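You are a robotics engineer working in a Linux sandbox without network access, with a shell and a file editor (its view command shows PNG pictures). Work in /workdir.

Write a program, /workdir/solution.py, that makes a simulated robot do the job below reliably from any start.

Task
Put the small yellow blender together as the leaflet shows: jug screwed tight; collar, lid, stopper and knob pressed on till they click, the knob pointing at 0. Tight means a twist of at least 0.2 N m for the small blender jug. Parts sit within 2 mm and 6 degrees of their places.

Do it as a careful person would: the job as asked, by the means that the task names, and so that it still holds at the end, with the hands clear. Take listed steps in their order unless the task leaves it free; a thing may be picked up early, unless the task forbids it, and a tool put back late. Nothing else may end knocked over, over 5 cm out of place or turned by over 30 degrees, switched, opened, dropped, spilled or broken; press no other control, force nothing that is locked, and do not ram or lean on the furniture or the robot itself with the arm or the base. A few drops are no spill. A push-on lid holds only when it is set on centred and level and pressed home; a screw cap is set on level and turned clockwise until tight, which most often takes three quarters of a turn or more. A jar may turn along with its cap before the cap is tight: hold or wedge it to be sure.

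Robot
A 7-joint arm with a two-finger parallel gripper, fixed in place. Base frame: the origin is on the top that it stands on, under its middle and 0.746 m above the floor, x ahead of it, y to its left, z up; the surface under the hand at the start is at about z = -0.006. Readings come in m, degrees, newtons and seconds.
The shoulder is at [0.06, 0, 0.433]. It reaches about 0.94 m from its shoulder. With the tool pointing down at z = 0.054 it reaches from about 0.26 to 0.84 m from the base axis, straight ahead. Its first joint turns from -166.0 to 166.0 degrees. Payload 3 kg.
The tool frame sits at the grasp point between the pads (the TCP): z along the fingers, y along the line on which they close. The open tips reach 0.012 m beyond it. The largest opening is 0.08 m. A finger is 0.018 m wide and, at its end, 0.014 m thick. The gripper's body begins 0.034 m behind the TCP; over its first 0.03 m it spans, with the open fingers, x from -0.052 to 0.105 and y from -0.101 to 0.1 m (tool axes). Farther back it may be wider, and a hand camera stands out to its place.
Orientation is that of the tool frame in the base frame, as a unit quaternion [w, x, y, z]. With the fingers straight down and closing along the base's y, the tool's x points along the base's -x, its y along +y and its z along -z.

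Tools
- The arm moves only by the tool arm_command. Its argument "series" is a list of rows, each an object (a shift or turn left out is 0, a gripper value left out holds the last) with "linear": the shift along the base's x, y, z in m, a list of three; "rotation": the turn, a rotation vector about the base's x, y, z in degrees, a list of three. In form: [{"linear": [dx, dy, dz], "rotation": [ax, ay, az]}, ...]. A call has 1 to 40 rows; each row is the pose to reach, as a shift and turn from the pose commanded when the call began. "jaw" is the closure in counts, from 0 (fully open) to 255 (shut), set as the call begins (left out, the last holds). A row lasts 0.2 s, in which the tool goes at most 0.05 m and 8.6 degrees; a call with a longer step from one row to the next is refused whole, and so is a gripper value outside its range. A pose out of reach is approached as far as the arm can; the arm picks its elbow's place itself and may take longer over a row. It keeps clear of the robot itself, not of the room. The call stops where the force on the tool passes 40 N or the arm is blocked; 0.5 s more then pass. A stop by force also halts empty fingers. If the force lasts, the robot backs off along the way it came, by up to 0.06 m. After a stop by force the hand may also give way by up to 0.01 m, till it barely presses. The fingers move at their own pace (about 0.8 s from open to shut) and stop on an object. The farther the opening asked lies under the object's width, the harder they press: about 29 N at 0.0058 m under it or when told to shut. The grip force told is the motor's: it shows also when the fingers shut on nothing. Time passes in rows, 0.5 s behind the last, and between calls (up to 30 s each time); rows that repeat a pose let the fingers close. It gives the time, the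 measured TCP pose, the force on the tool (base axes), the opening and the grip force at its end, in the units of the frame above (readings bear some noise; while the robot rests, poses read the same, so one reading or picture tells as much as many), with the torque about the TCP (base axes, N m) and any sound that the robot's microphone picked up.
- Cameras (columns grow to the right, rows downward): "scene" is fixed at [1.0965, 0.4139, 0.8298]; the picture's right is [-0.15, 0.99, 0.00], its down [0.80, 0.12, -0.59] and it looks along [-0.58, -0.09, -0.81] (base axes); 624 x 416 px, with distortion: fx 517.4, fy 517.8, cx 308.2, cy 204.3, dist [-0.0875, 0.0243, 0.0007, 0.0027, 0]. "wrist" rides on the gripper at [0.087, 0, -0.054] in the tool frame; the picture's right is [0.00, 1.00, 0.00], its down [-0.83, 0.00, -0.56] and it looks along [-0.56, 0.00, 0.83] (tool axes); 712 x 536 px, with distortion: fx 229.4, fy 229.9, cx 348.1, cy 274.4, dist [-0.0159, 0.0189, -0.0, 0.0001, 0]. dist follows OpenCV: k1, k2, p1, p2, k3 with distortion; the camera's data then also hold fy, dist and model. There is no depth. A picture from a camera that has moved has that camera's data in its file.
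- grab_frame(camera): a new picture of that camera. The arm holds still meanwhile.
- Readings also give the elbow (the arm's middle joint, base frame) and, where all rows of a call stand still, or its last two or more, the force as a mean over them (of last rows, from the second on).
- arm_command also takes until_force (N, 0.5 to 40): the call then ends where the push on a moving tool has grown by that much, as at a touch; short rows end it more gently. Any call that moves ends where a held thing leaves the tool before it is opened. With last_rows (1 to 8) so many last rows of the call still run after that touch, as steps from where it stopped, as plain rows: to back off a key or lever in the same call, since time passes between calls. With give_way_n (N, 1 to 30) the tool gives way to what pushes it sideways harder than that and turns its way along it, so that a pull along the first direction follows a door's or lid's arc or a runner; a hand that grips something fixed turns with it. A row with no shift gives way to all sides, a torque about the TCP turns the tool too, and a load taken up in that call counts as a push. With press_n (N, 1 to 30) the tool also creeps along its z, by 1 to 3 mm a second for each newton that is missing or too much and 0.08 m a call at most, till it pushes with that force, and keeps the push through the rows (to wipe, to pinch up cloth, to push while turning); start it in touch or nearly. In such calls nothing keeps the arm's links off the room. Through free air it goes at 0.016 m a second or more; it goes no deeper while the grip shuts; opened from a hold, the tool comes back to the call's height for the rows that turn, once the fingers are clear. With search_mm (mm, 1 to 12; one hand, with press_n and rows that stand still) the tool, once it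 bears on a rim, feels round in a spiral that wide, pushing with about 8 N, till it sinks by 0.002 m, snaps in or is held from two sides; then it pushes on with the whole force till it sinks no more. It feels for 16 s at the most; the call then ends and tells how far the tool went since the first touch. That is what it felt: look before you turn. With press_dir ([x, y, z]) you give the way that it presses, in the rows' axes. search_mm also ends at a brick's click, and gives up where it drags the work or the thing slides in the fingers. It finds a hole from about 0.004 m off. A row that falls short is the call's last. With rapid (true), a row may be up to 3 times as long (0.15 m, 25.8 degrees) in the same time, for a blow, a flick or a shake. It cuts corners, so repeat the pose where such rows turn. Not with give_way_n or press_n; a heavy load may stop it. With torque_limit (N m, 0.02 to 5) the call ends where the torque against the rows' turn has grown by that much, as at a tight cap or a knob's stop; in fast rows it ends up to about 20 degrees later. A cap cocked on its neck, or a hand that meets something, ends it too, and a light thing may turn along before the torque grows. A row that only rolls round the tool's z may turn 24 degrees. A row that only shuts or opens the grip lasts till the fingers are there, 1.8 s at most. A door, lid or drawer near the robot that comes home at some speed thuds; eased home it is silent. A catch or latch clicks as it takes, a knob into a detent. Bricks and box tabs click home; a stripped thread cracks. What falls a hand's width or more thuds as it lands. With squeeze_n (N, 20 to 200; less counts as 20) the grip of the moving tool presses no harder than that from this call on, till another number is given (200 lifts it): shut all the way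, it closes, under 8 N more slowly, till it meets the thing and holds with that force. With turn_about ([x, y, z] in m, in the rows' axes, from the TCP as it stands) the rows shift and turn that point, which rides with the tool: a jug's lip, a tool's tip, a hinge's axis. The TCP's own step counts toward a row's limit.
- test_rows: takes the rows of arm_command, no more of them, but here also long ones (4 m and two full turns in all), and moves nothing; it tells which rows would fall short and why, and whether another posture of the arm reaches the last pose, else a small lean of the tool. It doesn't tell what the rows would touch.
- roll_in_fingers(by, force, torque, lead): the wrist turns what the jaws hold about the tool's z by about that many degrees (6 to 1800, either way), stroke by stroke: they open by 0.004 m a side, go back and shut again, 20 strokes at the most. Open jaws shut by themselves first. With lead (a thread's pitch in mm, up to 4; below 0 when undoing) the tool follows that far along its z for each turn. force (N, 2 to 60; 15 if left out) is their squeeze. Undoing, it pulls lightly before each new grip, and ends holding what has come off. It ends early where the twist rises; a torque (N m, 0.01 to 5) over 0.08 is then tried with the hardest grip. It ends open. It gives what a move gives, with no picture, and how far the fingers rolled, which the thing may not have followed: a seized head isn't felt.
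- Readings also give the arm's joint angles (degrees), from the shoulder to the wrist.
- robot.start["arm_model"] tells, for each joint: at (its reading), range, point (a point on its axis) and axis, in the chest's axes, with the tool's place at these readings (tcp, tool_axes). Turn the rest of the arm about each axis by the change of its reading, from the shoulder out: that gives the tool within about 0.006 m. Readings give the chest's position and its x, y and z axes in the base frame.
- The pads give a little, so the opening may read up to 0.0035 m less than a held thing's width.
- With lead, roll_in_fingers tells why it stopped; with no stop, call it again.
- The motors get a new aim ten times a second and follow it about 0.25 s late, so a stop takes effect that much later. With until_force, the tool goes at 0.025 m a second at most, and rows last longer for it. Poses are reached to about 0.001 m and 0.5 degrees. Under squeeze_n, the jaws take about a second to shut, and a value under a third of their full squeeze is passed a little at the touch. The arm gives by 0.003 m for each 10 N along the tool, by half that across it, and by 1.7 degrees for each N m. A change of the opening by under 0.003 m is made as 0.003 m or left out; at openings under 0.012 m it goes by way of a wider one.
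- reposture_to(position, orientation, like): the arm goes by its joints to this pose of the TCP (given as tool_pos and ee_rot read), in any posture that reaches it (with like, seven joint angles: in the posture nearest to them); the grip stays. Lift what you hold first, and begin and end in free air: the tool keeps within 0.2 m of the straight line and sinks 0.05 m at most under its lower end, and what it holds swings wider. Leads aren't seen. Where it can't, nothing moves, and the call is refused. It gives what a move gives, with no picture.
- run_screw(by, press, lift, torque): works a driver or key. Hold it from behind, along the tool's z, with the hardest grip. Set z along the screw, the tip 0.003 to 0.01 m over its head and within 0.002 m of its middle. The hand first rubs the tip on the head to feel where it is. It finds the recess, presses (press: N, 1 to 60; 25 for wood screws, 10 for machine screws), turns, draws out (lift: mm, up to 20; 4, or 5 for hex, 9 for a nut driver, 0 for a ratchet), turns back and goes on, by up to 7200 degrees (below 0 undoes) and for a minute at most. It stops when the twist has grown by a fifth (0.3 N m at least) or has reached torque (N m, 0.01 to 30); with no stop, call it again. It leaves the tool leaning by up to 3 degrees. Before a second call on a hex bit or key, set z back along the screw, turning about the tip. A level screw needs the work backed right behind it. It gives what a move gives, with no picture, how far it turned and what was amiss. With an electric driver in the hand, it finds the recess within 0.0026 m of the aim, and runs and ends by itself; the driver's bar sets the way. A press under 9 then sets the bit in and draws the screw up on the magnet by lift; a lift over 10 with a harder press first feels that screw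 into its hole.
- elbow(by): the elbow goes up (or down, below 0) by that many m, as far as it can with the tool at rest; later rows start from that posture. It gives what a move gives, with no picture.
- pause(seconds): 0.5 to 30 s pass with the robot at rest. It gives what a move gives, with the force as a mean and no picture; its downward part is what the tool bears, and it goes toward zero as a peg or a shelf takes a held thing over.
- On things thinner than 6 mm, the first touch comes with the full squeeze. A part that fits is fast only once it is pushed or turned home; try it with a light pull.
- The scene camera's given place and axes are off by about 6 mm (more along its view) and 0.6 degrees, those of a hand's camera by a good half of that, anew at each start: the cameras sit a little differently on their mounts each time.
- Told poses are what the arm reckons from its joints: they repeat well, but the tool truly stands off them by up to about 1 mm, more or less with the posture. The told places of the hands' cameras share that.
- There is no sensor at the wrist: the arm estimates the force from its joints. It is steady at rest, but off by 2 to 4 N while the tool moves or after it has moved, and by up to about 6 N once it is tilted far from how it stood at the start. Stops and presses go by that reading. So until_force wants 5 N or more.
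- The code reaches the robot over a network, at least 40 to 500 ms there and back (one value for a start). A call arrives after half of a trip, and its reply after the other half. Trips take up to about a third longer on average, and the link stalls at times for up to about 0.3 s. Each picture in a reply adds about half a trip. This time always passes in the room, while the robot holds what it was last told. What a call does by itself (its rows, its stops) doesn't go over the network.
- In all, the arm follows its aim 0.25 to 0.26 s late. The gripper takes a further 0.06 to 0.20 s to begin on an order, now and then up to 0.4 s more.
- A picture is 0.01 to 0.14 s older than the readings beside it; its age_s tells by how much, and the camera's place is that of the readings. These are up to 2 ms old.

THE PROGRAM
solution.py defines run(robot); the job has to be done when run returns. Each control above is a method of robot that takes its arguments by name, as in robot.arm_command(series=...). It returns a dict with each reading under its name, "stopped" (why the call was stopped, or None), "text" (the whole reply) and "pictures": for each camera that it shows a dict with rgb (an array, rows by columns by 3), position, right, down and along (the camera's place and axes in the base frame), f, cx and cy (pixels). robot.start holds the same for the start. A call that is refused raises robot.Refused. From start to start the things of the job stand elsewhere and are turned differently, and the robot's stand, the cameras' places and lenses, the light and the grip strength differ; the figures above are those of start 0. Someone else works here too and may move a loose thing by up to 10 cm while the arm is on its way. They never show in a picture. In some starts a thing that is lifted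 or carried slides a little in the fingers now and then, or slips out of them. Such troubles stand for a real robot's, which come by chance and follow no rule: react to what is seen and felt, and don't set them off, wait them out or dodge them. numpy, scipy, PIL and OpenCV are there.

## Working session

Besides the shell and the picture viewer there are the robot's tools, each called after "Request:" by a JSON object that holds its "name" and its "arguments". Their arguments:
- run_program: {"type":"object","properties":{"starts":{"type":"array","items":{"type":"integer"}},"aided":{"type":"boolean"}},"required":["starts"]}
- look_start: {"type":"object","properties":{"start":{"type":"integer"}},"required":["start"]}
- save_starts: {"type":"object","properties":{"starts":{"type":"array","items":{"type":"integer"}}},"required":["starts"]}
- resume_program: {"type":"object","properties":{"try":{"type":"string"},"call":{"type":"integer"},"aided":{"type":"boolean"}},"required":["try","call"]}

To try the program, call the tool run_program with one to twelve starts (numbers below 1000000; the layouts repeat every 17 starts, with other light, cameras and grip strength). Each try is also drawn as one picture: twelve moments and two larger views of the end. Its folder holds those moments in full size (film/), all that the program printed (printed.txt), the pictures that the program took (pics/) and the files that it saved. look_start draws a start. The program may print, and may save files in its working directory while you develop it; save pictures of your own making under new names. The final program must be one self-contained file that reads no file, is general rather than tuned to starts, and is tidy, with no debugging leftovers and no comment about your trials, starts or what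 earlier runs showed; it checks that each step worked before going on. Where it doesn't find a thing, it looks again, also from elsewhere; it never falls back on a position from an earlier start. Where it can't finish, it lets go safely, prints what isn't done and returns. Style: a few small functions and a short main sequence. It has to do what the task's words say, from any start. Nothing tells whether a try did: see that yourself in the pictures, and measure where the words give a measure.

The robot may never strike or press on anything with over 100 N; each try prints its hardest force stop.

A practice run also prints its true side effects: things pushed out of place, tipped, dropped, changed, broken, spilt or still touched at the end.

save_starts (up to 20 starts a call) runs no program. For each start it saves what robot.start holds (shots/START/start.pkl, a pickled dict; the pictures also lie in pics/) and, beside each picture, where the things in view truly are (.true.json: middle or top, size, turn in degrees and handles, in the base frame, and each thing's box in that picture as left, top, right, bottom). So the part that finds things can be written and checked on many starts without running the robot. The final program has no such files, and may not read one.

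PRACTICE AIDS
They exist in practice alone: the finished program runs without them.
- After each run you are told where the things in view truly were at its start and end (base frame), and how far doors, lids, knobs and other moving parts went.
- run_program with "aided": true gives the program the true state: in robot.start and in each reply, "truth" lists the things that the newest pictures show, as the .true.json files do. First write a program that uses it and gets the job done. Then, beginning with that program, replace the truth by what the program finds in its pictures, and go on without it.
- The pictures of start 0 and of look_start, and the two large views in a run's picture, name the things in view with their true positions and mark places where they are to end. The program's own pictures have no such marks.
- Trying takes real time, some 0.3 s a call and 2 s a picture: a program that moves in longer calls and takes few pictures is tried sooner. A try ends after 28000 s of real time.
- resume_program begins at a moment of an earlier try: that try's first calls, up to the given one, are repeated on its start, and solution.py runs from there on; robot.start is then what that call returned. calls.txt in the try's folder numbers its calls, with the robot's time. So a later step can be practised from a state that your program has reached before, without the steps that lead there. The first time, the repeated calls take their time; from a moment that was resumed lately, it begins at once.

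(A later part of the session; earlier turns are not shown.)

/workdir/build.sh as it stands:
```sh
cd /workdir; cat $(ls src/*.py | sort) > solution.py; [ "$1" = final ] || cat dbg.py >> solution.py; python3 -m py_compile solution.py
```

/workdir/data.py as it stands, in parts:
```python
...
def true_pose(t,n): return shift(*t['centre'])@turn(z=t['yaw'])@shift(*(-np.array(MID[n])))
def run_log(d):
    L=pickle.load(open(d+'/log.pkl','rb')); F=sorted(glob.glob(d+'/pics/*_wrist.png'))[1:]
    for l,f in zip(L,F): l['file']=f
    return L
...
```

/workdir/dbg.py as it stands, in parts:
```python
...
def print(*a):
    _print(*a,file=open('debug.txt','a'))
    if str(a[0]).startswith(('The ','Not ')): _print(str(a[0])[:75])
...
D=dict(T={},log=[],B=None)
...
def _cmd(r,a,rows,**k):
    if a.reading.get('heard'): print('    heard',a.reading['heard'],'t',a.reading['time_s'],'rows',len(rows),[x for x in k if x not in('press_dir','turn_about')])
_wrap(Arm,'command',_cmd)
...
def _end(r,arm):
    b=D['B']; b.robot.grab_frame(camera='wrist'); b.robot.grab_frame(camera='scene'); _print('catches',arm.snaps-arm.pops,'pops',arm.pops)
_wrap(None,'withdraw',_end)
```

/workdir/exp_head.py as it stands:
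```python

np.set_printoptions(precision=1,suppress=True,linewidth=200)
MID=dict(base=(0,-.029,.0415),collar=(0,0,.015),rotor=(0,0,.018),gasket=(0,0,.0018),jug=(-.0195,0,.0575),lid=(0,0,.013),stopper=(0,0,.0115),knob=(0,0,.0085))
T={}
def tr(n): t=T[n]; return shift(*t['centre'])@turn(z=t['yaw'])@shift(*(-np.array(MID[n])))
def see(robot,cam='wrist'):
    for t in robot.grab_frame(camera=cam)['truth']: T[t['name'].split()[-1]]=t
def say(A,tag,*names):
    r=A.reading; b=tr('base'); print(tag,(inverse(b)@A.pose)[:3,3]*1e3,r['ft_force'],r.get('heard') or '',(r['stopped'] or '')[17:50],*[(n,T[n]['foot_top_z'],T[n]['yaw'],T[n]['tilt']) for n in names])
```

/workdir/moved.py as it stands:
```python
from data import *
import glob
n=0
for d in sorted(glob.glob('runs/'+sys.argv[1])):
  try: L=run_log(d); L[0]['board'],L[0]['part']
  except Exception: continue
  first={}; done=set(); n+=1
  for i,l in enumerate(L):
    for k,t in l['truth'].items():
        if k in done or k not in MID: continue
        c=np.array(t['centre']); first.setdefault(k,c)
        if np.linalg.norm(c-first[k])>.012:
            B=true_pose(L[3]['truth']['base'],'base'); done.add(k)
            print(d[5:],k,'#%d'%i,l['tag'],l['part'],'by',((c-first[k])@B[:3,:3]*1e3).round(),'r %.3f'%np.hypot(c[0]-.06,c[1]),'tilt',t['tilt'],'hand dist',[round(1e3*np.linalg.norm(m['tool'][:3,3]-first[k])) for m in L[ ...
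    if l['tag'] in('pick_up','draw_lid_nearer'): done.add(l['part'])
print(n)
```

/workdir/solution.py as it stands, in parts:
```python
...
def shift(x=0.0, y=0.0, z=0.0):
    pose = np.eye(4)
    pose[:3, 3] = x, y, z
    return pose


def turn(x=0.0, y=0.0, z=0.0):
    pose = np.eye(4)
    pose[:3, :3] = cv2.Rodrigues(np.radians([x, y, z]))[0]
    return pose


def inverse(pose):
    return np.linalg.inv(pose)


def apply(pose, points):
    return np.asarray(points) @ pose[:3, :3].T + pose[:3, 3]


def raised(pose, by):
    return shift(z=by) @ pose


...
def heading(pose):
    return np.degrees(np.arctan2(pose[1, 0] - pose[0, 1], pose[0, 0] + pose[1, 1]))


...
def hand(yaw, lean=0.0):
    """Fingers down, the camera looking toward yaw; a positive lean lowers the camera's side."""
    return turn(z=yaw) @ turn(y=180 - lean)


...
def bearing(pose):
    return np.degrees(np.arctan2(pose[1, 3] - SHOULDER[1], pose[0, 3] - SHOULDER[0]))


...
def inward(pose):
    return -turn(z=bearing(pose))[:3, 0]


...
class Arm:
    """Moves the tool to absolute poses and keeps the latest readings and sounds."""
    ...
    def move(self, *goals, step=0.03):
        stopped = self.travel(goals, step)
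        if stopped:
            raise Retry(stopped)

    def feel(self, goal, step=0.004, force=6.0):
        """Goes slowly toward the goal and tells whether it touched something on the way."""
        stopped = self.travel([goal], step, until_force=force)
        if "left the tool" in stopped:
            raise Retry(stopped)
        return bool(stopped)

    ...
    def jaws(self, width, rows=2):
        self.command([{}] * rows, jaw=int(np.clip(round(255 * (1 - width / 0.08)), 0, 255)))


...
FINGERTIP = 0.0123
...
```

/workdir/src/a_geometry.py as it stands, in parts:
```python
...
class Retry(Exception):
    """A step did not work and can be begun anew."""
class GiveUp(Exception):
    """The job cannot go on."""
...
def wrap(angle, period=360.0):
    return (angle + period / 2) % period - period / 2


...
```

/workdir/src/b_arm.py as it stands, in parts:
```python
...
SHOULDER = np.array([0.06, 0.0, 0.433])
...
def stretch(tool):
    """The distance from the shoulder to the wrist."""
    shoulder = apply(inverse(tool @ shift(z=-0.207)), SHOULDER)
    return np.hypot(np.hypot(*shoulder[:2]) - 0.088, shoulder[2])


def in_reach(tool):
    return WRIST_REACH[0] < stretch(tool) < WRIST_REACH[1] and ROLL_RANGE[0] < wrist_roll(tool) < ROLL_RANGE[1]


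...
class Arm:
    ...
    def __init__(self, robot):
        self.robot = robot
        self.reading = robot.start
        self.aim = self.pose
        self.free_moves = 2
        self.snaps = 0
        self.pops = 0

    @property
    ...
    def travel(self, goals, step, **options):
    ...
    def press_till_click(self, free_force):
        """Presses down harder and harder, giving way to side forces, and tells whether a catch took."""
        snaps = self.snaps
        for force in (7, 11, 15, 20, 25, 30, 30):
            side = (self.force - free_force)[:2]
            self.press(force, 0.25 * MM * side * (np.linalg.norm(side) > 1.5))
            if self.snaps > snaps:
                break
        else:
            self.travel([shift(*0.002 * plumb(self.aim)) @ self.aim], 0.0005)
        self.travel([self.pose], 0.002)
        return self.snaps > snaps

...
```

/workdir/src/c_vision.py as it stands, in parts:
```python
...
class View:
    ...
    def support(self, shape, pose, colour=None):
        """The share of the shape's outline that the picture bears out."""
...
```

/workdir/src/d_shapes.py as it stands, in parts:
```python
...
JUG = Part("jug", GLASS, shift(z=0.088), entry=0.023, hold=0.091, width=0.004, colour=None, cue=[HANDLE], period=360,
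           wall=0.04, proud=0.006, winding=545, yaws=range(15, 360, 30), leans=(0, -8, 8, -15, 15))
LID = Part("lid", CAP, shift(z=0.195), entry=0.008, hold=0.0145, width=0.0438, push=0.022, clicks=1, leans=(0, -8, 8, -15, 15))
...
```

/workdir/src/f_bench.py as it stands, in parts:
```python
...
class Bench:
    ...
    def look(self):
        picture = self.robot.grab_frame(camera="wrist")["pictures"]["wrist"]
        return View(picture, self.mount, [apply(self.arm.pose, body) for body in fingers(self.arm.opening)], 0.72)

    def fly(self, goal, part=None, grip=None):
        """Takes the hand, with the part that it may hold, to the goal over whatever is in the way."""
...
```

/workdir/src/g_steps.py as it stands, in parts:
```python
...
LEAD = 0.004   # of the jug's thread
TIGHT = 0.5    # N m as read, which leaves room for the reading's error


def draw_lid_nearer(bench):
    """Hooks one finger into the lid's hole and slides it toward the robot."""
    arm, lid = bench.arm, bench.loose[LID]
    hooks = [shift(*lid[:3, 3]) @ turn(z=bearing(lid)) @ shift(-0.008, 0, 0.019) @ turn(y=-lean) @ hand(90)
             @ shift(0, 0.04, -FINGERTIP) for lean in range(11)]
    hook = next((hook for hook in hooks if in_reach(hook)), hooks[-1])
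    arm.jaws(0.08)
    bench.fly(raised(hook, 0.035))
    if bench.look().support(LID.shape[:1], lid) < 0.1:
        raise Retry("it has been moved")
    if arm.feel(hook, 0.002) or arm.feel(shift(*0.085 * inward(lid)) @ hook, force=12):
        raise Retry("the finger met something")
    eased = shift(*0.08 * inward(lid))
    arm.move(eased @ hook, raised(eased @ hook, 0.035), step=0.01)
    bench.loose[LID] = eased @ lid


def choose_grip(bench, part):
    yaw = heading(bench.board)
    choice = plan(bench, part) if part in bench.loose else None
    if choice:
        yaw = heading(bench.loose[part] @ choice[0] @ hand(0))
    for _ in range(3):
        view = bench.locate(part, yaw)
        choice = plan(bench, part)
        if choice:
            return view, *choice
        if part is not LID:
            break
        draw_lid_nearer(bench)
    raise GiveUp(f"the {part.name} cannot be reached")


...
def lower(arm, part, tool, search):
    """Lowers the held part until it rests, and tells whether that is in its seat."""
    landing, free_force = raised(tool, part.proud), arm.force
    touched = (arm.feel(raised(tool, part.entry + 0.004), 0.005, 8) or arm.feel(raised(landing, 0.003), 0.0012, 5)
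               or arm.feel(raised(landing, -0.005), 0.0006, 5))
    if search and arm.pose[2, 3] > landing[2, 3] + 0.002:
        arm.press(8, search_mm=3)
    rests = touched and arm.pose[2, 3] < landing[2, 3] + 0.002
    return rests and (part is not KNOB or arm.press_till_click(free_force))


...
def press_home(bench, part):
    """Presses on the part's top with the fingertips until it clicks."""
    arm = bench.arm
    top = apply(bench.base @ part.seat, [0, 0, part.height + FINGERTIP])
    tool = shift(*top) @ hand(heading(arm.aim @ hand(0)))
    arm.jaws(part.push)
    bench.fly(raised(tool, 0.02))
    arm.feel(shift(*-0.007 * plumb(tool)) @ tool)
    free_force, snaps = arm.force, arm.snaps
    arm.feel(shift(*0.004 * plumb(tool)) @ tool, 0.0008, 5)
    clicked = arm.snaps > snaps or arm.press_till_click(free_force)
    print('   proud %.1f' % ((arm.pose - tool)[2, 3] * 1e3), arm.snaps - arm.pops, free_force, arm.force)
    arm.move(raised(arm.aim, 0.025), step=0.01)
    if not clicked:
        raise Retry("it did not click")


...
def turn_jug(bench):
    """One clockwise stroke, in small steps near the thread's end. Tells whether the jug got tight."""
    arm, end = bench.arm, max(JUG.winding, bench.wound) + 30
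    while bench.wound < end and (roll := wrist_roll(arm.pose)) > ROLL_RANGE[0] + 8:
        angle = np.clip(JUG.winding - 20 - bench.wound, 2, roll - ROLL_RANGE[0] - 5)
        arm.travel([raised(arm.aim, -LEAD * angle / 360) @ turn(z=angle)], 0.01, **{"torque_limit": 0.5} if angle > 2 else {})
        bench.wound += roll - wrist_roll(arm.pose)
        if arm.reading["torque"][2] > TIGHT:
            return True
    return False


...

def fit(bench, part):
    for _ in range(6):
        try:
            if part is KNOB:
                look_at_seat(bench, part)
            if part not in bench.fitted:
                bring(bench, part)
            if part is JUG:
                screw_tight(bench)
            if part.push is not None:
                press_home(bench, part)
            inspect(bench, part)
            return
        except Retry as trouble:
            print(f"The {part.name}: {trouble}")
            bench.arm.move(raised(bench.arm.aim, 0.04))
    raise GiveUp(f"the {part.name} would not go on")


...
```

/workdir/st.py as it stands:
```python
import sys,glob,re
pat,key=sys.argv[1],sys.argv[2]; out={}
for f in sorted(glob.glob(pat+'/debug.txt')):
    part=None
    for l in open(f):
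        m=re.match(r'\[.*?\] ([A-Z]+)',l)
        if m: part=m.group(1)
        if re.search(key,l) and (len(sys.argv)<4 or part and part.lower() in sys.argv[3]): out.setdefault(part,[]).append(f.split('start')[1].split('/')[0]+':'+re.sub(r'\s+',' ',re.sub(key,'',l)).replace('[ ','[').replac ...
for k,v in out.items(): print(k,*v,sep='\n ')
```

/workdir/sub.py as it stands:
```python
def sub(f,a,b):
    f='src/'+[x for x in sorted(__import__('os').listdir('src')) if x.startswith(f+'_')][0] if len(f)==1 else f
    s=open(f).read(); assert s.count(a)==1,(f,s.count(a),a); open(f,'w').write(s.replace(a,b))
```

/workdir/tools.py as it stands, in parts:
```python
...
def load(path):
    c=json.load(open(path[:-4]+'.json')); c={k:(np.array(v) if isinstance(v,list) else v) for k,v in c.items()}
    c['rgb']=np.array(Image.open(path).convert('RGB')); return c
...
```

```bash
cd /workdir && grep -B7 -m1 "LID" runs/032_start9/debug.txt | cut -c1-100; tail -16 runs/032_start10/calls.txt | tr '\n' ';'; python3 -c "
import pickle,glob
from data import *
s=pickle.load(open(glob.glob('shots/*/start.pkl')[0],'rb')); m=s['arm_model']
print([j['range'] for j in m['joints']] if 'joints' in m else m)
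for l in run_log('runs/032_start9')[28:35]: print(l['tag'],l['truth']['lid']['centre'],'%.3f'%stretch(l['tool']))
"
```

```text
  rim 0.0039 [0.0, -1.0, 1.0] 195
  jug on base [  -0.     -0.      3.33 -120.03] base [ 0.09  0.14 -0.07]
   stroke 305 [0.14 0.12 0.15]
  rim 0.0049 [0.9, -1.5, 1.9] 201
  jug on base [0.   0.   0.48 3.08] base [ 0.06 -0.14 -0.16]
   stroke 544 [0.07 0.37 0.47 0.46 0.37 0.36 0.41 0.4  0.73]
  inspect 0.82 [0.   0.   0.25] base [0.   0.32 0.41] TRUE [-0.8 -0.1  0.   1. ] 0
[407 #34] LID yaw -49 lean 8 open 0.0382 F 20 dz 0.5
155 313.6 s arm_command;156 313.6 s grab_frame;157 319.3 s arm_command;158 321.1 s arm_command;159 321.2 s grab_frame;160 326.3 s arm_command;161 326.4 s grab_frame;162 327.9 s arm_command;163 329.2 s arm_command;164 330.4 s arm_command;165 331.7 s arm_command;166 332.9 s arm_command;167 333.9 s arm_command;168 334.8 s arm_command;169 334.9 s grab_frame;170 335.0 s grab_frame;{'at': [32.08, 1.84, 0.32, 133.87, 0.08, 44.33, 32.38], 'range': [[-164.0, 164.0], [-99.0, 99.0], [-164.0, 164.0], [6.0, 174.0], [-164.0, 164.0], [-33.0, 179.0], [-209.0, 119.0]], 'point': [[0.06, 0.0, 0.0], [0.06, 0.0, 0.0], [0.0686, 0.0054, 0.3159], [0.1382, 0.0496, 0.3132], [0.4145, 0.2249, 0.096], [0.4145, 0.2249, 0.096], [0.4887, 0.2721, -0.011]], 'axis': [[0.0, 0.0, 1.0], [-0.5311, 0.8473, 0.0], [0.0272, 0.017, 0.9995], [-0.5358, 0.8444, 0.0002], [0.5896, 0.3743, -0.7157], [-0.535, 0.8449, 0.0011], [-0.0011, 0.0006, -1.0]], 'slides': [False, False, False, False, False, False, False], 'tcp': [0.4886, 0.2721, -0.111], 'tool_axes': [[-1.0, 0.0007, 0.0011], [0.0007, 1.0, 0.0006], [-0.0011, 0.0006, -1.0]]}
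locate [0.604, 0.646, 0.022] 0.709
draw_lid_nearer [0.653, 0.625, 0.022] 0.702
locate [0.653, 0.625, 0.022] 0.713
locate [0.653, 0.625, 0.022] 0.712
draw_lid_nearer [0.653, 0.625, 0.022] 0.711
locate [0.598, 0.566, 0.022] 0.670
pick_up [0.598, 0.566, 0.022] 0.689
```

```bash
cd /workdir && cat > exp.py <<'E'
def run(robot):
    global WRIST_REACH
    WRIST_REACH=(.205,.7175)
    A=Arm(robot); A.free_moves=0; see(robot);see(robot,'scene')
    def s(tag): r=A.reading; print(tag,apply(inverse(shift(*lid[:3,3])@turn(z=bearing(lid)))@A.pose,[0,-.054,FINGERTIP])*1e3,'%.4f'%stretch(A.pose),r['ft_force'],r.get('heard') or '',(r['stopped'] or '')[17:50])
    lid=tr('lid')
    f=lambda out,h,lean:shift(*lid[:3, 3]) @ turn(z=bearing(lid)) @ shift(out, 0, h) @ turn(y=-lean) @ hand(90) @ shift(0, 0.054, -FINGERTIP)
    A.jaws(.08); t=f(-.034,.0125,5.5); print(stretch(t))
    A.move(raised(t,.08),raised(t,.02)); s('over'); see(robot)
    A.feel(raised(t,-.002),.001,5); s('touch')
    t=A.aim
    A.feel(shift(*.03*inward(lid))@t,.003,12); s('drag')
    A.move(raised(A.aim,.03)); see(robot); print((tr('lid')-lid)[:3,3]*1e3)
E
bash build.sh final; cat exp_head.py exp.py >> solution.py
```

```text
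(no output)
```

Request:
{"name": "resume_program", "arguments": {"try": "032_start10", "call": 161, "aided": true}}

```text
start 10: the program crashed; ended at 329 s after 4 calls; force stops 1, the hardest at 47 N; side effects: none; picture: runs/038_start10/film.png
truly, at the start (base frame, m): yellow motor base middle [0.497, 0.294, 0.045], turned 39.0 degrees; steel rotor middle [0.353, 0.075, 0.022], turned 39.0 degrees; rubber gasket middle [0.317, 0.199, 0.012], turned 39.0 degrees; screw collar middle [0.431, 0.137, 0.018], turned 51.0 degrees; small blender jug middle [0.613, 0.422, 0.061], turned 59.0 degrees; small jug lid middle [0.741, 0.502, 0.016], turned 39.0 degrees; white stopper middle [0.752, 0.377, 0.015], turned 39.0 degrees; speed knob middle [0.674, 0.314, 0.012], turned 89.0 degrees; small blender leaflet middle [0.313, 0.535, 0.126], turned 46.0 degrees; blue drying board middle [0.51, 0.278, 0.003], turned 39.0 degrees
truly, at the end (base frame, m): yellow motor base middle [0.498, 0.295, 0.045], turned 39.0 degrees; steel rotor middle [0.48, 0.318, 0.097], turned 36.0 degrees; rubber gasket middle [0.481, 0.318, 0.09], turned 38.0 degrees; screw collar middle [0.48, 0.318, 0.092], turned 37.0 degrees; small blender jug middle [0.462, 0.308, 0.15], turned 29.0 degrees; small jug lid middle [0.748, 0.576, 0.016], turned 38.0 degrees; white stopper middle [0.753, 0.377, 0.015], turned 39.0 degrees; speed knob middle [0.675, 0.314, 0.012], turned 89.0 degrees; blue drying board middle [0.511, 0.278, 0.003], turned 39.0 degrees; small blender leaflet middle [0.313, 0.535, 0.126], turned 46.0 degrees
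0.7311687163573901
Traceback (most recent call last):
  File "solution.py", line 1151, in run
    A.move(raised(t,.08),raised(t,.02)); s('over'); see(robot)
    ~~~~~~^^^^^^^^^^^^^^^^^^^^^^^^^^^^^
  File "solution.py", line 218, in move
    raise Retry(stopped)
<run_path>.Retry: stopped in row 5: the force on the tool passed its limit at 47 N (the readings are from after the stop); the commanded pose is now the measured one
```

```bash
cd /workdir && cat > callof.py <<'E'
import sys,pickle
d=sys.argv[1]; L=pickle.load(open(d+'/log.pkl','rb'))
import glob,os
pics=[os.path.basename(f) for f in sorted(glob.glob(d+'/pics/*.png'))]; pics=[p for p in pics if not p.startswith('000')]
calls=[l.split()[0] for l in open(d+'/calls.txt') if 'grab_frame' in l]
w=[c for c,p in zip(calls,pics) if 'wrist' in p]
print(*['#%d %s %s @%s;'%(i,l['tag'],l['part'],c) for i,(l,c) in enumerate(zip(L,w)) if len(sys.argv)<3 or l['part']==sys.argv[2]])
E
python3 callof.py runs/037_start22 lid; python3 callof.py runs/037_start11 jug;  python3 callof.py runs/037_start29 stopper | cut -c1-200; sed -i '/WRIST_REACH/d; s/f(-.034,.0125,5.5)/f(-.039,.0125,5)/' exp.py; bash build.sh final; cat exp_head.py exp.py >> solution.py
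```

```text
#27 locate lid @137; #28 draw_lid_nearer lid @140; #29 locate lid @145; #30 pick_up lid @148; #31 grip_as_seen lid @154; #32 look_at_seat lid @171;
#25 locate jug @98; #26 survey jug @100; #27 survey jug @102; #28 survey jug @104; #29 survey jug @106; #30 survey jug @109; #31 survey jug @112; #32 survey jug @114; #33 survey jug @116; #34 _end jug @119;
#41 locate stopper @213; #42 pick_up stopper @216; #43 locate stopper @224; #44 survey stopper @227; #45 survey stopper @229; #46 locate stopper @232; #47 survey stopper @235; #48 survey stopper @237;
```

Request:
{"name": "resume_program", "arguments": {"try": "037_start22", "call": 140, "aided": true}}

```text
start 22: the program ran to its end; ended at 299 s after 9 calls; force stops 0; side effects: none; picture: runs/039_start22/film.png
truly, at the start (base frame, m): yellow motor base middle [0.436, 0.35, 0.043], turned 46.0 degrees; steel rotor middle [0.32, 0.114, 0.02], turned 46.0 degrees; rubber gasket middle [0.269, 0.234, 0.01], turned 46.0 degrees; screw collar middle [0.39, 0.186, 0.016], turned 58.0 degrees; small blender jug middle [0.535, 0.492, 0.059], turned 66.0 degrees; small jug lid middle [0.652, 0.587, 0.014], turned 46.0 degrees; white stopper middle [0.678, 0.463, 0.013], turned 46.0 degrees; speed knob middle [0.609, 0.392, 0.01], turned 96.0 degrees; blue drying board middle [0.451, 0.336, 0.001], turned 46.0 degrees; small blender leaflet middle [0.207, 0.547, 0.124], turned 59.0 degrees
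truly, at the end (base frame, m): yellow motor base middle [0.435, 0.35, 0.043], turned 45.0 degrees; steel rotor middle [0.414, 0.371, 0.093], turned 44.0 degrees; screw collar middle [0.415, 0.37, 0.088], turned 43.0 degrees; small blender jug middle [0.4, 0.355, 0.146], turned 46.0 degrees; small jug lid middle [0.651, 0.587, 0.014], turned 47.0 degrees; white stopper middle [0.678, 0.463, 0.013], turned 46.0 degrees; speed knob middle [0.609, 0.392, 0.01], turned 96.0 degrees; blue drying board middle [0.451, 0.336, 0.001], turned 46.0 degrees; small blender leaflet middle [0.207, 0.547, 0.124], turned 59.0 degrees
0.6690620379393696
over [-39.1  -0.1  32.1] 0.6626 [0.2, -0.3, 2.2]  
touch [-38.3   0.6  12.7] 0.6693 [-0.1, -1.1, 1.9]  : the force on the tool changed b
drag [-68.2   0.8  12.8] 0.6413 [1.0, 0.4, 1.6]  
[-1.  0.  0.]
```

```bash
cd /workdir && sed -i 's/    t=A.aim/    t=raised(A.aim,-.002); A.move(t); s("press")/' exp.py; bash build.sh final; cat exp_head.py exp.py >> solution.py
```

```text
(no output)
```

Request:
{"name": "resume_program", "arguments": {"try": "037_start22", "call": 140, "aided": true}}

```text
start 22: the program ran to its end; ended at 300 s after 10 calls; force stops 0; side effects: none; picture: runs/040_start22/film.png
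truly, at the start (base frame, m): yellow motor base middle [0.436, 0.35, 0.043], turned 46.0 degrees; steel rotor middle [0.32, 0.114, 0.02], turned 46.0 degrees; rubber gasket middle [0.269, 0.234, 0.01], turned 46.0 degrees; screw collar middle [0.39, 0.186, 0.016], turned 58.0 degrees; small blender jug middle [0.535, 0.492, 0.059], turned 66.0 degrees; small jug lid middle [0.652, 0.587, 0.014], turned 46.0 degrees; white stopper middle [0.678, 0.463, 0.013], turned 46.0 degrees; speed knob middle [0.609, 0.392, 0.01], turned 96.0 degrees; blue drying board middle [0.451, 0.336, 0.001], turned 46.0 degrees; small blender leaflet middle [0.207, 0.547, 0.124], turned 59.0 degrees
truly, at the end (base frame, m): yellow motor base middle [0.435, 0.35, 0.043], turned 45.0 degrees; steel rotor middle [0.414, 0.371, 0.093], turned 44.0 degrees; screw collar middle [0.415, 0.37, 0.088], turned 43.0 degrees; small blender jug middle [0.4, 0.355, 0.146], turned 46.0 degrees; small jug lid middle [0.652, 0.587, 0.014], turned 46.0 degrees; white stopper middle [0.678, 0.463, 0.013], turned 46.0 degrees; speed knob middle [0.609, 0.392, 0.01], turned 96.0 degrees; blue drying board middle [0.451, 0.336, 0.001], turned 46.0 degrees; small blender leaflet middle [0.207, 0.547, 0.124], turned 59.0 degrees
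0.6690620379393696
over [-39.5   0.5  32.3] 0.6621 [0.6, 0.3, 2.9]  
touch [-38.3  -0.2  12.4] 0.6688 [0.4, -0.4, 5.0]  
press [-38.4  -0.3  12.2] 0.6687 [-1.5, -2.3, 7.7]  
drag [-68.4   0.3   9. ] 0.6434 [1.4, 2.4, 3.3]  
[0. 0. 0.]
```

```bash
cd /workdir && cat > ed.py <<'E'
from sub import sub
s=open('src/g_steps.py').read()
a=s.index('def draw_lid_nearer'); b=s.index('def choose_grip')
s=s[:a]+'''def hook_in(lid):
    """The tool's pose with its far finger in the lid's hole, leaning no more than the reach demands."""
    tip = shift(*lid[:3, 3]) @ turn(z=bearing(lid)) @ shift(-0.008, 0, 0.019)
    hooks = [tip @ turn(y=-lean) @ hand(90) @ shift(0, 0.04, -FINGERTIP) for lean in range(11)]
    return next((hook for hook in hooks if in_reach(hook)), hooks[-1])


def draw_lid_nearer(bench):
    """Hooks one finger into the lid's hole and slides it toward the robot."""
    arm, lid = bench.arm, bench.loose[LID]
    way = max(np.hypot(*(lid[:3, 3] - SHOULDER)[:2]) - 0.77, 0.03)
    lids = [shift(*length * inward(lid)) @ lid for length in [*np.linspace(0, way + 0.005, 8), way]]
    hooks = [hook_in(pose) for pose in lids]
    if stretch(hooks[0]) > WRIST_REACH[1] + 0.015:
        raise GiveUp("the lid lies out of reach")
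    arm.jaws(0.08)
    bench.fly(raised(hooks[0], 0.035))
    if bench.look().support(LID.shape[:1], lid) < 0.1:
        raise Retry("it has been moved")
    if arm.feel(hooks[0], 0.002) or arm.travel(hooks[1:-1], 0.004, until_force=12):
        raise Retry("the finger met something")
    arm.move(hooks[-1], raised(hooks[-1], 0.035), step=0.01)
    bench.loose[LID] = lids[-1]


'''+s[b:]
open('src/g_steps.py','w').write(s)
sub('g','TIGHT = 0.5    #','TIGHT = 0.55   #')
sub('g','max(JUG.winding, bench.wound) + 30','max(JUG.winding + 12, bench.wound + 20)')
sub('d','winding=545','winding=542')
sub('b','''        self.snaps = 0
        self.pops = 0
''','''        self.snaps = self.pops = 0
''')
sub('b','''        snaps = self.snaps
        for force in (7, 11, 15, 20, 25, 30, 30):
            side''','''        if self.snaps > self.pops:
            return True
        snaps = self.snaps
        for force in (7, 11, 15, 20, 25, 30, 30):
            side''')
sub('g','''    free_force, snaps = arm.force, arm.snaps
''','''    free_force = arm.force
''')
sub('g','arm.snaps > snaps or arm.press_till_click','arm.press_till_click')
sub('g','''def fit(bench, part):
''','''def fit(bench, part):
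    bench.arm.snaps = bench.arm.pops = 0
''')
sub('dbg.py',"""    if a.reading.get('heard'):""","""    h=str(a.reading.get('heard')); D['s']=D.get('s',0)+h.count('snap'); D['p']=D.get('p',0)+h.count('pop')
    if a.reading.get('heard'):""")
sub('dbg.py',"arm.snaps-arm.pops,'pops',arm.pops)","D['s']-D['p'],'pops',D['p'])")
E
python3 ed.py && bash build.sh
```

```text
(no output)
```

Request:
{"name": "run_program", "arguments": {"starts": [13,14,15,16,34,35,36,41], "aided": true}}

```text
start 13: the program ran to its end; ended at 704 s after 314 calls; force stops 0; side effects: none; picture: runs/041_start13/film.png
truly, at the start (base frame, m): yellow motor base middle [0.362, 0.429, 0.05], turned 59.0 degrees; steel rotor middle [0.303, 0.173, 0.027], turned 59.0 degrees; rubber gasket middle [0.226, 0.278, 0.017], turned 59.0 degrees; screw collar middle [0.355, 0.259, 0.023], turned 71.0 degrees; small blender jug middle [0.427, 0.59, 0.066], turned 79.0 degrees; small jug lid middle [0.519, 0.709, 0.021], turned 59.0 degrees; white stopper middle [0.573, 0.595, 0.02], turned 59.0 degrees; speed knob middle [0.522, 0.509, 0.017], turned 109.0 degrees; small blender leaflet middle [0.087, 0.581, 0.131], turned 59.0 degrees; blue drying board middle [0.38, 0.419, 0.008], turned 59.0 degrees
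truly, at the end (base frame, m): yellow motor base middle [0.361, 0.428, 0.05], turned 57.0 degrees; steel rotor middle [0.336, 0.445, 0.1], turned 52.0 degrees; rubber gasket middle [0.338, 0.444, 0.094], turned 56.0 degrees; screw collar middle [0.337, 0.444, 0.095], turned 55.0 degrees; small blender jug middle [0.326, 0.427, 0.153], turned 57.0 degrees; small jug lid middle [0.337, 0.444, 0.217], turned 63.0 degrees; white stopper middle [0.337, 0.444, 0.233], turned 46.0 degrees; speed knob middle [0.412, 0.395, 0.057], turned 57.0 degrees; blue drying board middle [0.38, 0.419, 0.008], turned 59.0 degrees
The collar: it has been moved
The lid: it did not go into its seat
The lid: it did not go into its seat
The lid: it did not click
catches 4 pops 1

start 14: the program ran to its end; ended at 549 s after 244 calls; force stops 0; side effects: none; picture: runs/041_start14/film.png
truly, at the start (base frame, m): yellow motor base middle [0.535, 0.23, 0.043], turned 33.0 degrees; steel rotor middle [0.369, 0.026, 0.02], turned 33.0 degrees; rubber gasket middle [0.346, 0.153, 0.01], turned 33.0 degrees; screw collar middle [0.453, 0.08, 0.016], turned 45.0 degrees; small blender jug middle [0.663, 0.346, 0.059], turned 53.0 degrees; small jug lid middle [0.798, 0.412, 0.014], turned 33.0 degrees; white stopper middle [0.796, 0.286, 0.013], turned 33.0 degrees; speed knob middle [0.713, 0.231, 0.01], turned 83.0 degrees; small blender leaflet middle [0.371, 0.479, 0.124], turned 34.0 degrees; blue drying board middle [0.546, 0.212, 0.001], turned 33.0 degrees
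truly, at the end (base frame, m): yellow motor base middle [0.534, 0.23, 0.043], turned 33.0 degrees; steel rotor middle [0.519, 0.254, 0.093], turned 31.0 degrees; rubber gasket middle [0.519, 0.253, 0.087], turned 28.0 degrees; screw collar middle [0.518, 0.254, 0.088], turned 31.0 degrees; small blender jug middle [0.501, 0.244, 0.146], turned 31.0 degrees; small jug lid middle [0.518, 0.254, 0.209], turned 26.0 degrees; white stopper middle [0.518, 0.254, 0.225], turned 20.0 degrees; speed knob middle [0.566, 0.179, 0.05], turned 33.0 degrees; blue drying board middle [0.546, 0.212, 0.001], turned 33.0 degrees
catches 4 pops 2

start 15: the program ran to its end; ended at 463 s after 237 calls; force stops 0; side effects: none; picture: runs/041_start15/film.png
truly, at the start (base frame, m): yellow motor base middle [0.48, 0.294, 0.042], turned 41.0 degrees; steel rotor middle [0.344, 0.069, 0.019], turned 41.0 degrees; rubber gasket middle [0.304, 0.193, 0.009], turned 41.0 degrees; screw collar middle [0.42, 0.135, 0.015], turned 53.0 degrees; small blender jug middle [0.591, 0.427, 0.058], turned 61.0 degrees; small jug lid middle [0.716, 0.511, 0.013], turned 41.0 degrees; white stopper middle [0.732, 0.386, 0.012], turned 41.0 degrees; speed knob middle [0.656, 0.32, 0.009], turned 91.0 degrees; blue drying board middle [0.494, 0.279, 0.0], turned 41.0 degrees; small blender leaflet middle [0.249, 0.485, 0.123], turned 39.0 degrees
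truly, at the end (base frame, m): yellow motor base middle [0.48, 0.295, 0.042], turned 41.0 degrees; steel rotor middle [0.46, 0.317, 0.092], turned 37.0 degrees; rubber gasket middle [0.462, 0.316, 0.086], turned 38.0 degrees; screw collar middle [0.461, 0.317, 0.087], turned 38.0 degrees; small blender jug middle [0.446, 0.303, 0.146], turned 42.0 degrees; small jug lid middle [0.461, 0.317, 0.208], turned 40.0 degrees; white stopper middle [0.461, 0.317, 0.224], turned 27.0 degrees; speed knob middle [0.519, 0.249, 0.049], turned 40.0 degrees; blue drying board middle [0.494, 0.279, 0.0], turned 41.0 degrees
catches 4 pops 1

start 16: the program ran to its end; ended at 559 s after 295 calls; force stops 0; side effects: none; picture: runs/041_start16/film.png
truly, at the start (base frame, m): yellow motor base middle [0.488, 0.316, 0.046], turned 41.0 degrees; steel rotor middle [0.354, 0.09, 0.023], turned 41.0 degrees; rubber gasket middle [0.312, 0.214, 0.013], turned 41.0 degrees; screw collar middle [0.429, 0.157, 0.019], turned 53.0 degrees; small blender jug middle [0.598, 0.449, 0.062], turned 61.0 degrees; small jug lid middle [0.722, 0.535, 0.017], turned 41.0 degrees; white stopper middle [0.739, 0.41, 0.016], turned 41.0 degrees; speed knob middle [0.664, 0.343, 0.013], turned 91.0 degrees; small blender leaflet middle [0.3, 0.571, 0.127], turned 40.0 degrees; blue drying board middle [0.502, 0.301, 0.004], turned 41.0 degrees
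truly, at the end (base frame, m): yellow motor base middle [0.488, 0.316, 0.046], turned 41.0 degrees; steel rotor middle [0.468, 0.338, 0.096], turned 38.0 degrees; rubber gasket middle [0.469, 0.337, 0.09], turned 41.0 degrees; screw collar middle [0.468, 0.338, 0.091], turned 40.0 degrees; small blender jug middle [0.453, 0.324, 0.149], turned 41.0 degrees; small jug lid middle [0.468, 0.338, 0.213], turned 48.0 degrees; white stopper middle [0.468, 0.337, 0.229], turned -152.0 degrees; speed knob middle [0.527, 0.271, 0.053], turned 41.0 degrees; blue drying board middle [0.502, 0.301, 0.004], turned 41.0 degrees
The collar: stopped in row 8: the held thing left the tool; the commanded p
The lid: it did not click
The lid: it did not click
The stopper: stopped in row 21: the held thing left the tool; the commanded
catches 4 pops 1

start 34: the program ran to its end; ended at 526 s after 224 calls; force stops 0; side effects: none; picture: runs/041_start34/film.png
truly, at the start (base frame, m): yellow motor base middle [0.469, 0.314, 0.046], turned 44.0 degrees; steel rotor middle [0.346, 0.082, 0.023], turned 44.0 degrees; rubber gasket middle [0.298, 0.202, 0.013], turned 44.0 degrees; screw collar middle [0.418, 0.151, 0.019], turned 56.0 degrees; small blender jug middle [0.572, 0.452, 0.062], turned 64.0 degrees; small jug lid middle [0.691, 0.544, 0.017], turned 44.0 degrees; white stopper middle [0.715, 0.42, 0.016], turned 44.0 degrees; speed knob middle [0.643, 0.35, 0.013], turned 94.0 degrees; blue drying board middle [0.483, 0.299, 0.004], turned 44.0 degrees
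truly, at the end (base frame, m): yellow motor base middle [0.469, 0.314, 0.046], turned 44.0 degrees; steel rotor middle [0.449, 0.335, 0.096], turned 41.0 degrees; rubber gasket middle [0.448, 0.335, 0.09], turned 33.0 degrees; screw collar middle [0.449, 0.335, 0.091], turned 42.0 degrees; small blender jug middle [0.433, 0.321, 0.149], turned 42.0 degrees; small jug lid middle [0.449, 0.335, 0.212], turned 44.0 degrees; white stopper middle [0.449, 0.335, 0.228], turned 29.0 degrees; speed knob middle [0.71, 0.35, 0.013], turned 94.0 degrees; blue drying board middle [0.483, 0.299, 0.004], turned 44.0 degrees; small blender leaflet middle [0.351, 0.554, 0.127], turned 47.0 degrees
The knob: it has been moved
Not done: knob (the knob cannot be reached)
catches 3 pops 1

start 35: the program ran to its end; ended at 526 s after 230 calls; force stops 0; side effects: none; picture: runs/041_start35/film.png
truly, at the start (base frame, m): yellow motor base middle [0.457, 0.33, 0.049], turned 46.0 degrees; steel rotor middle [0.34, 0.095, 0.027], turned 46.0 degrees; rubber gasket middle [0.289, 0.215, 0.016], turned 46.0 degrees; screw collar middle [0.41, 0.167, 0.023], turned 58.0 degrees; small blender jug middle [0.557, 0.471, 0.065], turned 66.0 degrees; small jug lid middle [0.674, 0.566, 0.021], turned 46.0 degrees; white stopper middle [0.7, 0.442, 0.019], turned 46.0 degrees; speed knob middle [0.63, 0.371, 0.016], turned 96.0 degrees
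truly, at the end (base frame, m): yellow motor base middle [0.455, 0.329, 0.049], turned 44.0 degrees; steel rotor middle [0.435, 0.35, 0.1], turned 43.0 degrees; rubber gasket middle [0.436, 0.35, 0.093], turned 46.0 degrees; screw collar middle [0.435, 0.35, 0.095], turned 42.0 degrees; small blender jug middle [0.42, 0.336, 0.153], turned 43.0 degrees; small jug lid middle [0.435, 0.35, 0.216], turned 38.0 degrees; white stopper middle [0.435, 0.35, 0.231], turned 29.0 degrees; speed knob middle [0.497, 0.286, 0.057], turned 44.0 degrees; blue drying board middle [0.472, 0.316, 0.007], turned 46.0 degrees; small blender leaflet middle [0.227, 0.507, 0.13], turned 47.0 degrees
catches 4 pops 1

start 36: the program ran to its end; ended at 512 s after 236 calls; force stops 0; side effects: none; picture: runs/041_start36/film.png
truly, at the start (base frame, m): yellow motor base middle [0.545, 0.206, 0.051], turned 31.0 degrees; steel rotor middle [0.373, 0.008, 0.028], turned 31.0 degrees; rubber gasket middle [0.354, 0.136, 0.018], turned 31.0 degrees; screw collar middle [0.458, 0.059, 0.024], turned 43.0 degrees; small blender jug middle [0.678, 0.317, 0.067], turned 51.0 degrees; small jug lid middle [0.815, 0.378, 0.022], turned 31.0 degrees; white stopper middle [0.809, 0.252, 0.021], turned 31.0 degrees; speed knob middle [0.723, 0.201, 0.018], turned 81.0 degrees; blue drying board middle [0.556, 0.188, 0.009], turned 31.0 degrees
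truly, at the end (base frame, m): yellow motor base middle [0.543, 0.204, 0.051], turned 29.0 degrees; steel rotor middle [0.529, 0.23, 0.101], turned 25.0 degrees; rubber gasket middle [0.529, 0.229, 0.095], turned 24.0 degrees; screw collar middle [0.529, 0.229, 0.096], turned 27.0 degrees; small blender jug middle [0.511, 0.22, 0.155], turned 26.0 degrees; small jug lid middle [0.529, 0.229, 0.217], turned 30.0 degrees; white stopper middle [0.529, 0.229, 0.233], turned 13.0 degrees; speed knob middle [0.572, 0.151, 0.058], turned 30.0 degrees; blue drying board middle [0.556, 0.188, 0.009], turned 31.0 degrees
catches 4 pops 2

start 41: the program ran to its end; ended at 526 s after 230 calls; force stops 0; side effects: none; picture: runs/041_start41/film.png
truly, at the start (base frame, m): yellow motor base middle [0.44, -0.34, 0.047], turned -31.0 degrees; steel rotor middle [0.184, -0.283, 0.025], turned -31.0 degrees; rubber gasket middle [0.288, -0.205, 0.015], turned -31.0 degrees; screw collar middle [0.27, -0.334, 0.021], turned -19.0 degrees; small blender jug middle [0.601, -0.404, 0.063], turned -11.0 degrees; small jug lid middle [0.72, -0.496, 0.019], turned -31.0 degrees; white stopper middle [0.607, -0.55, 0.017], turned -31.0 degrees; speed knob middle [0.521, -0.499, 0.014], turned 19.0 degrees; small blender leaflet middle [0.557, -0.075, 0.128], turned -43.0 degrees; blue drying board middle [0.43, -0.358, 0.005], turned -31.0 degrees
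truly, at the end (base frame, m): yellow motor base middle [0.44, -0.34, 0.047], turned -31.0 degrees; steel rotor middle [0.455, -0.315, 0.098], turned -33.0 degrees; rubber gasket middle [0.455, -0.314, 0.092], turned -40.0 degrees; screw collar middle [0.455, -0.315, 0.093], turned -33.0 degrees; small blender jug middle [0.438, -0.304, 0.151], turned -33.0 degrees; small jug lid middle [0.455, -0.315, 0.214], turned -31.0 degrees; white stopper middle [0.455, -0.315, 0.23], turned -30.0 degrees; speed knob middle [0.409, -0.391, 0.055], turned -31.0 degrees; blue drying board middle [0.43, -0.358, 0.005], turned -31.0 degrees; small blender leaflet middle [0.557, -0.075, 0.128], turned -43.0 degrees
catches 3 pops 4
```

```bash
cd /workdir && sq(){ sed -E 's/ +/ /g; s/\[ /[/g; s/ \]/]/g' | cut -c1-140; }; sed -n '/LID/,/STOPPER/p' runs/041_start13/debug.txt | sq; echo; sed -n '/LID/,/STOPPER/p' runs/041_start16/debug.txt | grep -vE "press (7|11|15|20) " | sq; echo; sed -n '/JUG/,/KNOB/p' runs/041_start41/debug.txt | grep -vE "in hand|inspect|jug on"| sq; python3 moved.py '041*'; python3 st.py 'runs/041*' 'stroke 5' | cut -c1-100
```

```text
[400 #36] LID yaw -4 lean 0 open 0.0345 F 6 dz 0.1
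 in hand [-0.15 0.44 -0.15] [0. 0. -0.06] 0.0345 0.79 0.79 TRUE [0.5 0.5 0.3] 0
 touch h 227.0 short 7.4 [0.41 0.14]
 in hand [-0.14 0.05 -0.56] [-0. 0. -0.5] 0.0427 0.60 0.76 TRUE [-0.3 0.8 0.1] 0
 touch h 226.9 short 7.7 [0.64 -0.29]
 in hand [-0.12 -0.36 -0.22] [0. 0. -0.52] 0.0427 0.60 0.77 TRUE [-0.2 0.2 0.8] 0
 touch h 227.2 short 7.6 [0.97 -0.42]
The lid: it did not go into its seat
[461 #41] LID yaw -3 lean 0 open 0.0341 F 5 dz 0.2
 in hand [-0.13 0.22 0.07] [-0. 0. 0.64] 0.0341 0.67 0.80 TRUE [0.5 0.1 1.3] 0
 touch h 226.9 short 7.9 [-0.07 0.11]
 in hand [-0.1 -0.6 0.04] [0. 0. -0.18] 0.0427 0.58 0.77 TRUE [-0.1 -0.5 0.9] 0
 touch h 227.4 short 0.5 [0.61 0.15]
 in hand [-0.1 -0.52 0.18] [-0. 0. -0.27] 0.0427 0.62 0.77 TRUE [-0.5 -0. 1.2] 0
 touch h 226.8 short 7.7 [0.45 -0.12]
 touch h 27.7 short 3.6 [0. -0.1]
The lid: it did not go into its seat
[520 #46] LID yaw 0 lean 0 open 0.0341 F 5 dz -0.0
 in hand [-0.18 -0.34 -0.33] [0. 0. -0.59] 0.0341 0.77 0.77 TRUE [-0.1 -0.3 0.3] 0
 touch h 224.9 short 6.2 [0.05 -0.12]
 touch h 235.6 short 6.1 [1.12 1.76]
 press 7 h 235.4 [2.7 -1. 6.7] 
 press 11 h 235.2 [0.9 -0.9 12.] 
 press 15 h 234.9 [0.7 -0.9 14.2] 
 press 20 h 234.7 [1.1 0.9 20.6] 
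 press 25 h 234.5 [2.9 0.6 24.8] 
 press 30 h 234.2 [0.3 -0.9 30.3] 
 press 30 h 234.0 [1. 0.9 30.] 
 proud 0.5 0 [0.8 1. 2.7] [1.5 1.6 11.3]
 heard snap t 567.5 rows 4 []
The lid: it did not click
 touch h 233.8 short 4.3 [0.42 1.66]
 proud 0.5 1 [-0.8 1.1 1.3] [1.5 0.6 3.]
 inspect 0.98 [0. -0. -0.08] base [-0.1 0.42 -1.73] TRUE [0. -0.7 0.5 6.] 0
[598 #50] STOPPER yaw 13 lean 8 open 0.0354 F 33 dz 0.0

[350 #36] LID yaw -3 lean 0 open 0.0330 F 5 dz 0.7
 in hand [-0.12 -0.11 0.15] [-0. -0. 0.5] 0.033 0.78 0.79 TRUE [0.1 0.1 0.4] 0
 touch h 226.8 short 7.3 [0.12 0.11]
 in hand [-0.1 -0.16 0.44] [-0. -0. -0.03] 0.0427 0.68 0.78 TRUE [0.1 0. -0.2] 0
 touch h 226.7 short 6.9 [0.44 -0.05]
 touch h 237.7 short 8.3 [2.1 1.58]
 press 25 h 237.2 [-0.6 1.3 27.9] 
 press 30 h 236.7 [0.2 -0.4 29.5] 
 press 30 h 236.6 [0.2 -0.3 29.4] 
 proud 3.0 0 [0. 1.3 1.8] [0.2 1.7 11.4]
The lid: it did not click
 touch h 236.8 short 7.4 [1.8 1.48]
 press 25 h 235.6 [0.8 0.3 26.2] 
 press 30 h 235.3 [-0.6 0.4 31.] 
 press 30 h 235.1 [-0.8 0.5 31.2] 
 proud 1.5 0 [-0.4 0.2 0.1] [1.5 -0.4 10.6]
 heard snap t 420.3 rows 4 []
The lid: it did not click
 touch h 235.3 short 5.9 [1.2 1.48]
 proud 2.0 1 [0.8 -0.9 1.] [0. -1.3 0.8]
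 inspect 0.97 [0. 0. -0.28] base [-1.1 -0.03 -0.17] TRUE [-0.7 0.7 0.5 7.] 0
[445 #41] STOPPER yaw 7 lean 8 open 0.0355 F 39 dz 0.2

[202 #21] JUG yaw 6 lean 2 open 0.0036 F 31 dz 0.7
 heard pop t 222.2 rows 15 ['until_force']
 touch h 197.5 short 5.3 [0.01 0.09]
 heard snap t 223.8 rows 2 ['jaw']
 heard pop t 247.9 rows 4 []
 rim 0.0512 [0.0, -0.1, 6.4] 199
 stroke 306 [0.1] [-0.4 -0.2 5.4]
 heard snap t 259.6 rows 2 ['jaw']
 rim 0.0512 [-0.2, -1.0, 5.2] 199
 heard pop t 292.6 rows 23 ['torque_limit']
 stroke 541 [0.11 0.21 0.22 0.27 0.28 0.26 0.38 0.43 0.38 0.29 0.74] [-1. 1.9 5.3]
 heard snap t 309.7 rows 2 ['jaw']
[361 #30] LID yaw 0 lean 0 open 0.0344 F 5 dz 0.5
 touch h 224.0 short 4.2 [-0.16 -0.24]
 touch h 235.1 short 5.6 [1.43 -0.6]
 press 7 h 235.0 [-0.2 1.8 6.4] 
 press 11 h 234.9 [-0.3 0.7 11.4] 
 press 15 h 234.8 [0.5 1.4 15.9] 
 heard snap, pop t 398.5 rows 5 ['press_n']
 press 20 h 233.6 [-0.8 1.7 21.6] 
 proud 0.4 0 [0.4 0.6 2.4] [1.4 1.3 5.8]
[421 #34] STOPPER yaw -1 lean 8 open 0.0356 F 32 dz 0.3
 touch h 236.3 short 3.8 [0.13 -0.33]
 touch h 249.2 short 4.6 [0.8 -1.46]
 press 7 h 249.0 [0.3 0.1 8.] 
 press 11 h 248.9 [-0.8 0.7 13.5] 
 heard snap t 456.8 rows 5 ['press_n']
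 press 15 h 247.8 [-0.4 1.6 15.8] 
 proud -0.5 1 [-0.9 1.3 1.] [-0.9 2.3 6.6]
[485 #39] KNOB yaw 140 lean 21 open 0.0272 F 31 dz 0.1
041_start13 collar #12 pick_up collar by [41. 56.  0.] r 0.420 tilt 0 hand dist [127, 57]
041_start34 knob #40 pick_up knob by [ 48. -47.   0.] r 0.738 tilt 0 hand dist [213, 54]
8
JUG
 13: 44 [-0.13 0.01 -0.04 -0.04 -0.01 0.05 0.09 0.11 0.13 0.14 0.16 0.52 0.84] [-1.8 -3.1 8.2] 
 14: 42 [0.03 0.09 0.1 0.06 0.19 0.15 0.23 0.34 0.28 0.28 0.2 0.66] [0. 0.6 2.8] 
 15: 43 [0.03 0.08 0.07 0.13 0.19 0.25 0.24 0.2 0.21 0.17 0.18 0.57] [-1.1 1.9 6.3] 
 16: 43 [0.24 0.39 0.42 0.42 0.38 0.42 0.39 0.38 0.39 0.38 0.38 0.64] [0.5 0. 3.6] 
 34: 43 [0.18 0.29 0.37 0.25 0.31 0.38 0.45 0.51 0.53 0.48 0.53 0.93] [-0.3 -1.8 4.] 
 35: 45 [-0.01 0.07 0.09 0.17 0.19 0.17 0.2 0.23 0.22 0.15 0.21 0.44 0.72] [-1.9 -1.4 7.5] 
 36: 44 [-0.04 0.17 0.25 0.32 0.23 0.23 0.34 0.32 0.34 0.39 0.48 0.41 0.9] [-3.2 -1.5 5.1] 
 41: 41 [0.11 0.21 0.22 0.27 0.28 0.26 0.38 0.43 0.38 0.29 0.74] [-1. 1.9 5.3] 
```

```bash
cd /workdir && cat > t19.py <<'E'
from data import *
import glob,re
for name,under,NEXT in (('lid','jug','STOPPER'),('stopper','lid','KNOB')):
  out=[]
  for d in sorted(glob.glob('runs/0[234]*')):
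    try: L=run_log(d); txt=open(d+'/debug.txt').read(); txt=txt[txt.index(name.upper()):].split(NEXT)[0]
    except Exception: continue
    hs=re.findall(r'in hand.*\n(?:.*heard.*\n)*\s+touch h ([\d.]+)',txt)
    ls=[l for l in L if l['tag']=='grip_as_seen' and l['part']==name]
    for l,h in zip(ls,hs):
        T=l['truth']; off=(true_pose(T[name],name)-true_pose(T[under],under))[:2,3]
        out.append((round(wrap(T[name]['yaw']-T[under]['yaw'])),float(h),round(np.hypot(*off)*1e3,1)))
  print(name,*['%d:%.1f(%.1f)'%o for o in sorted(out)])
E
python3 t19.py
```

```text
lid -47:225.0(0.8) -47:230.1(0.8) -47:230.4(1.3) -47:230.6(1.3) -47:230.6(2.1) -26:225.2(2.1) -7:223.7(1.6) -6:223.7(1.3) -5:223.5(0.4) -5:223.6(1.0) -5:225.1(1.5) -5:226.5(1.3) -4:223.6(1.3) -3:224.0(1.5) -3:224.4(1.6) -2:223.3(2.5) -2:224.0(1.9) -2:224.2(1.7) -2:225.4(2.0) -1:223.5(0.5) -1:223.6(2.1) -1:224.2(1.7) 0:223.9(1.7) 1:223.6(2.6) 2:224.0(1.7) 3:223.1(0.8) 3:223.9(1.7) 3:224.2(1.8) 6:224.4(7.2) 7:225.5(1.9) 8:224.9(1.7) 8:226.7(0.4) 8:226.8(1.2) 9:226.9(1.8) 9:227.0(1.8) 9:227.2(1.8) 10:226.8(1.7) 10:226.9(0.9) 10:227.4(0.7) 43:230.1(0.8) 43:230.2(0.2) 43:230.5(0.8) 45:229.5(1.8) 45:229.5(1.8) 46:228.0(1.8)
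stopper -101:247.0(1.0) -101:247.3(1.0) -101:247.3(1.0) -85:245.0(1.0) -85:245.6(0.0) -85:246.7(1.0) -84:246.7(1.0) -83:246.6(1.0) -83:246.7(1.0) -72:246.6(1.0) -72:246.7(1.0) -71:246.9(0.0) -41:236.9(1.0) -32:236.8(1.0) -31:237.2(1.0) -18:236.2(0.0) -18:243.7(1.0) -17:236.4(1.0) -15:236.5(1.0) -15:239.1(1.0) -14:236.4(1.0) -14:236.6(1.0) -14:236.7(0.0) -14:236.8(0.0) -13:237.1(0.0) -12:236.4(0.0) -10:236.5(1.0) -10:236.7(0.0) -6:236.5(0.0) -5:235.7(1.0) 1:236.3(0.0) 2:235.7(1.0) 5:236.7(0.0) 15:236.3(0.0) 37:237.1(1.0) 46:245.9(2.8) 47:245.7(2.2) 47:245.8(1.4) 160:239.5(1.0)
```

```bash
cd /workdir && python3 callof.py runs/041_start41 lid; cat > exp.py <<'E'
def run(robot):
    A=Arm(robot); A.free_moves=0; see(robot); see(robot,'scene')
    lid=tr('lid'); t=shift(*lid[:3,3])@shift(z=.0275)@hand(heading(A.aim@hand(0)))
    A.jaws(.06); A.move(raised(t,.04)); A.feel(t); A.jaws(0.028); say(A,A.opening,'collar','jug','lid')
    for i in range(4):
        A.travel([raised(A.aim,.0006)],.001); say(A,'pull')
    see(robot); see(robot,'scene'); say(A,'','collar','jug','lid')
    A.travel([t],.001); say(A,'down'); A.jaws(.06); see(robot); see(robot,'scene'); say(A,'open','collar','jug','lid')
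E
bash build.sh final; cat exp_head.py exp.py >> solution.py
```

```text
#27 locate lid @139; #28 draw_lid_nearer lid @142; #29 locate lid @147; #30 pick_up lid @150; #31 grip_as_seen lid @156; #32 look_at_seat lid @173;
```

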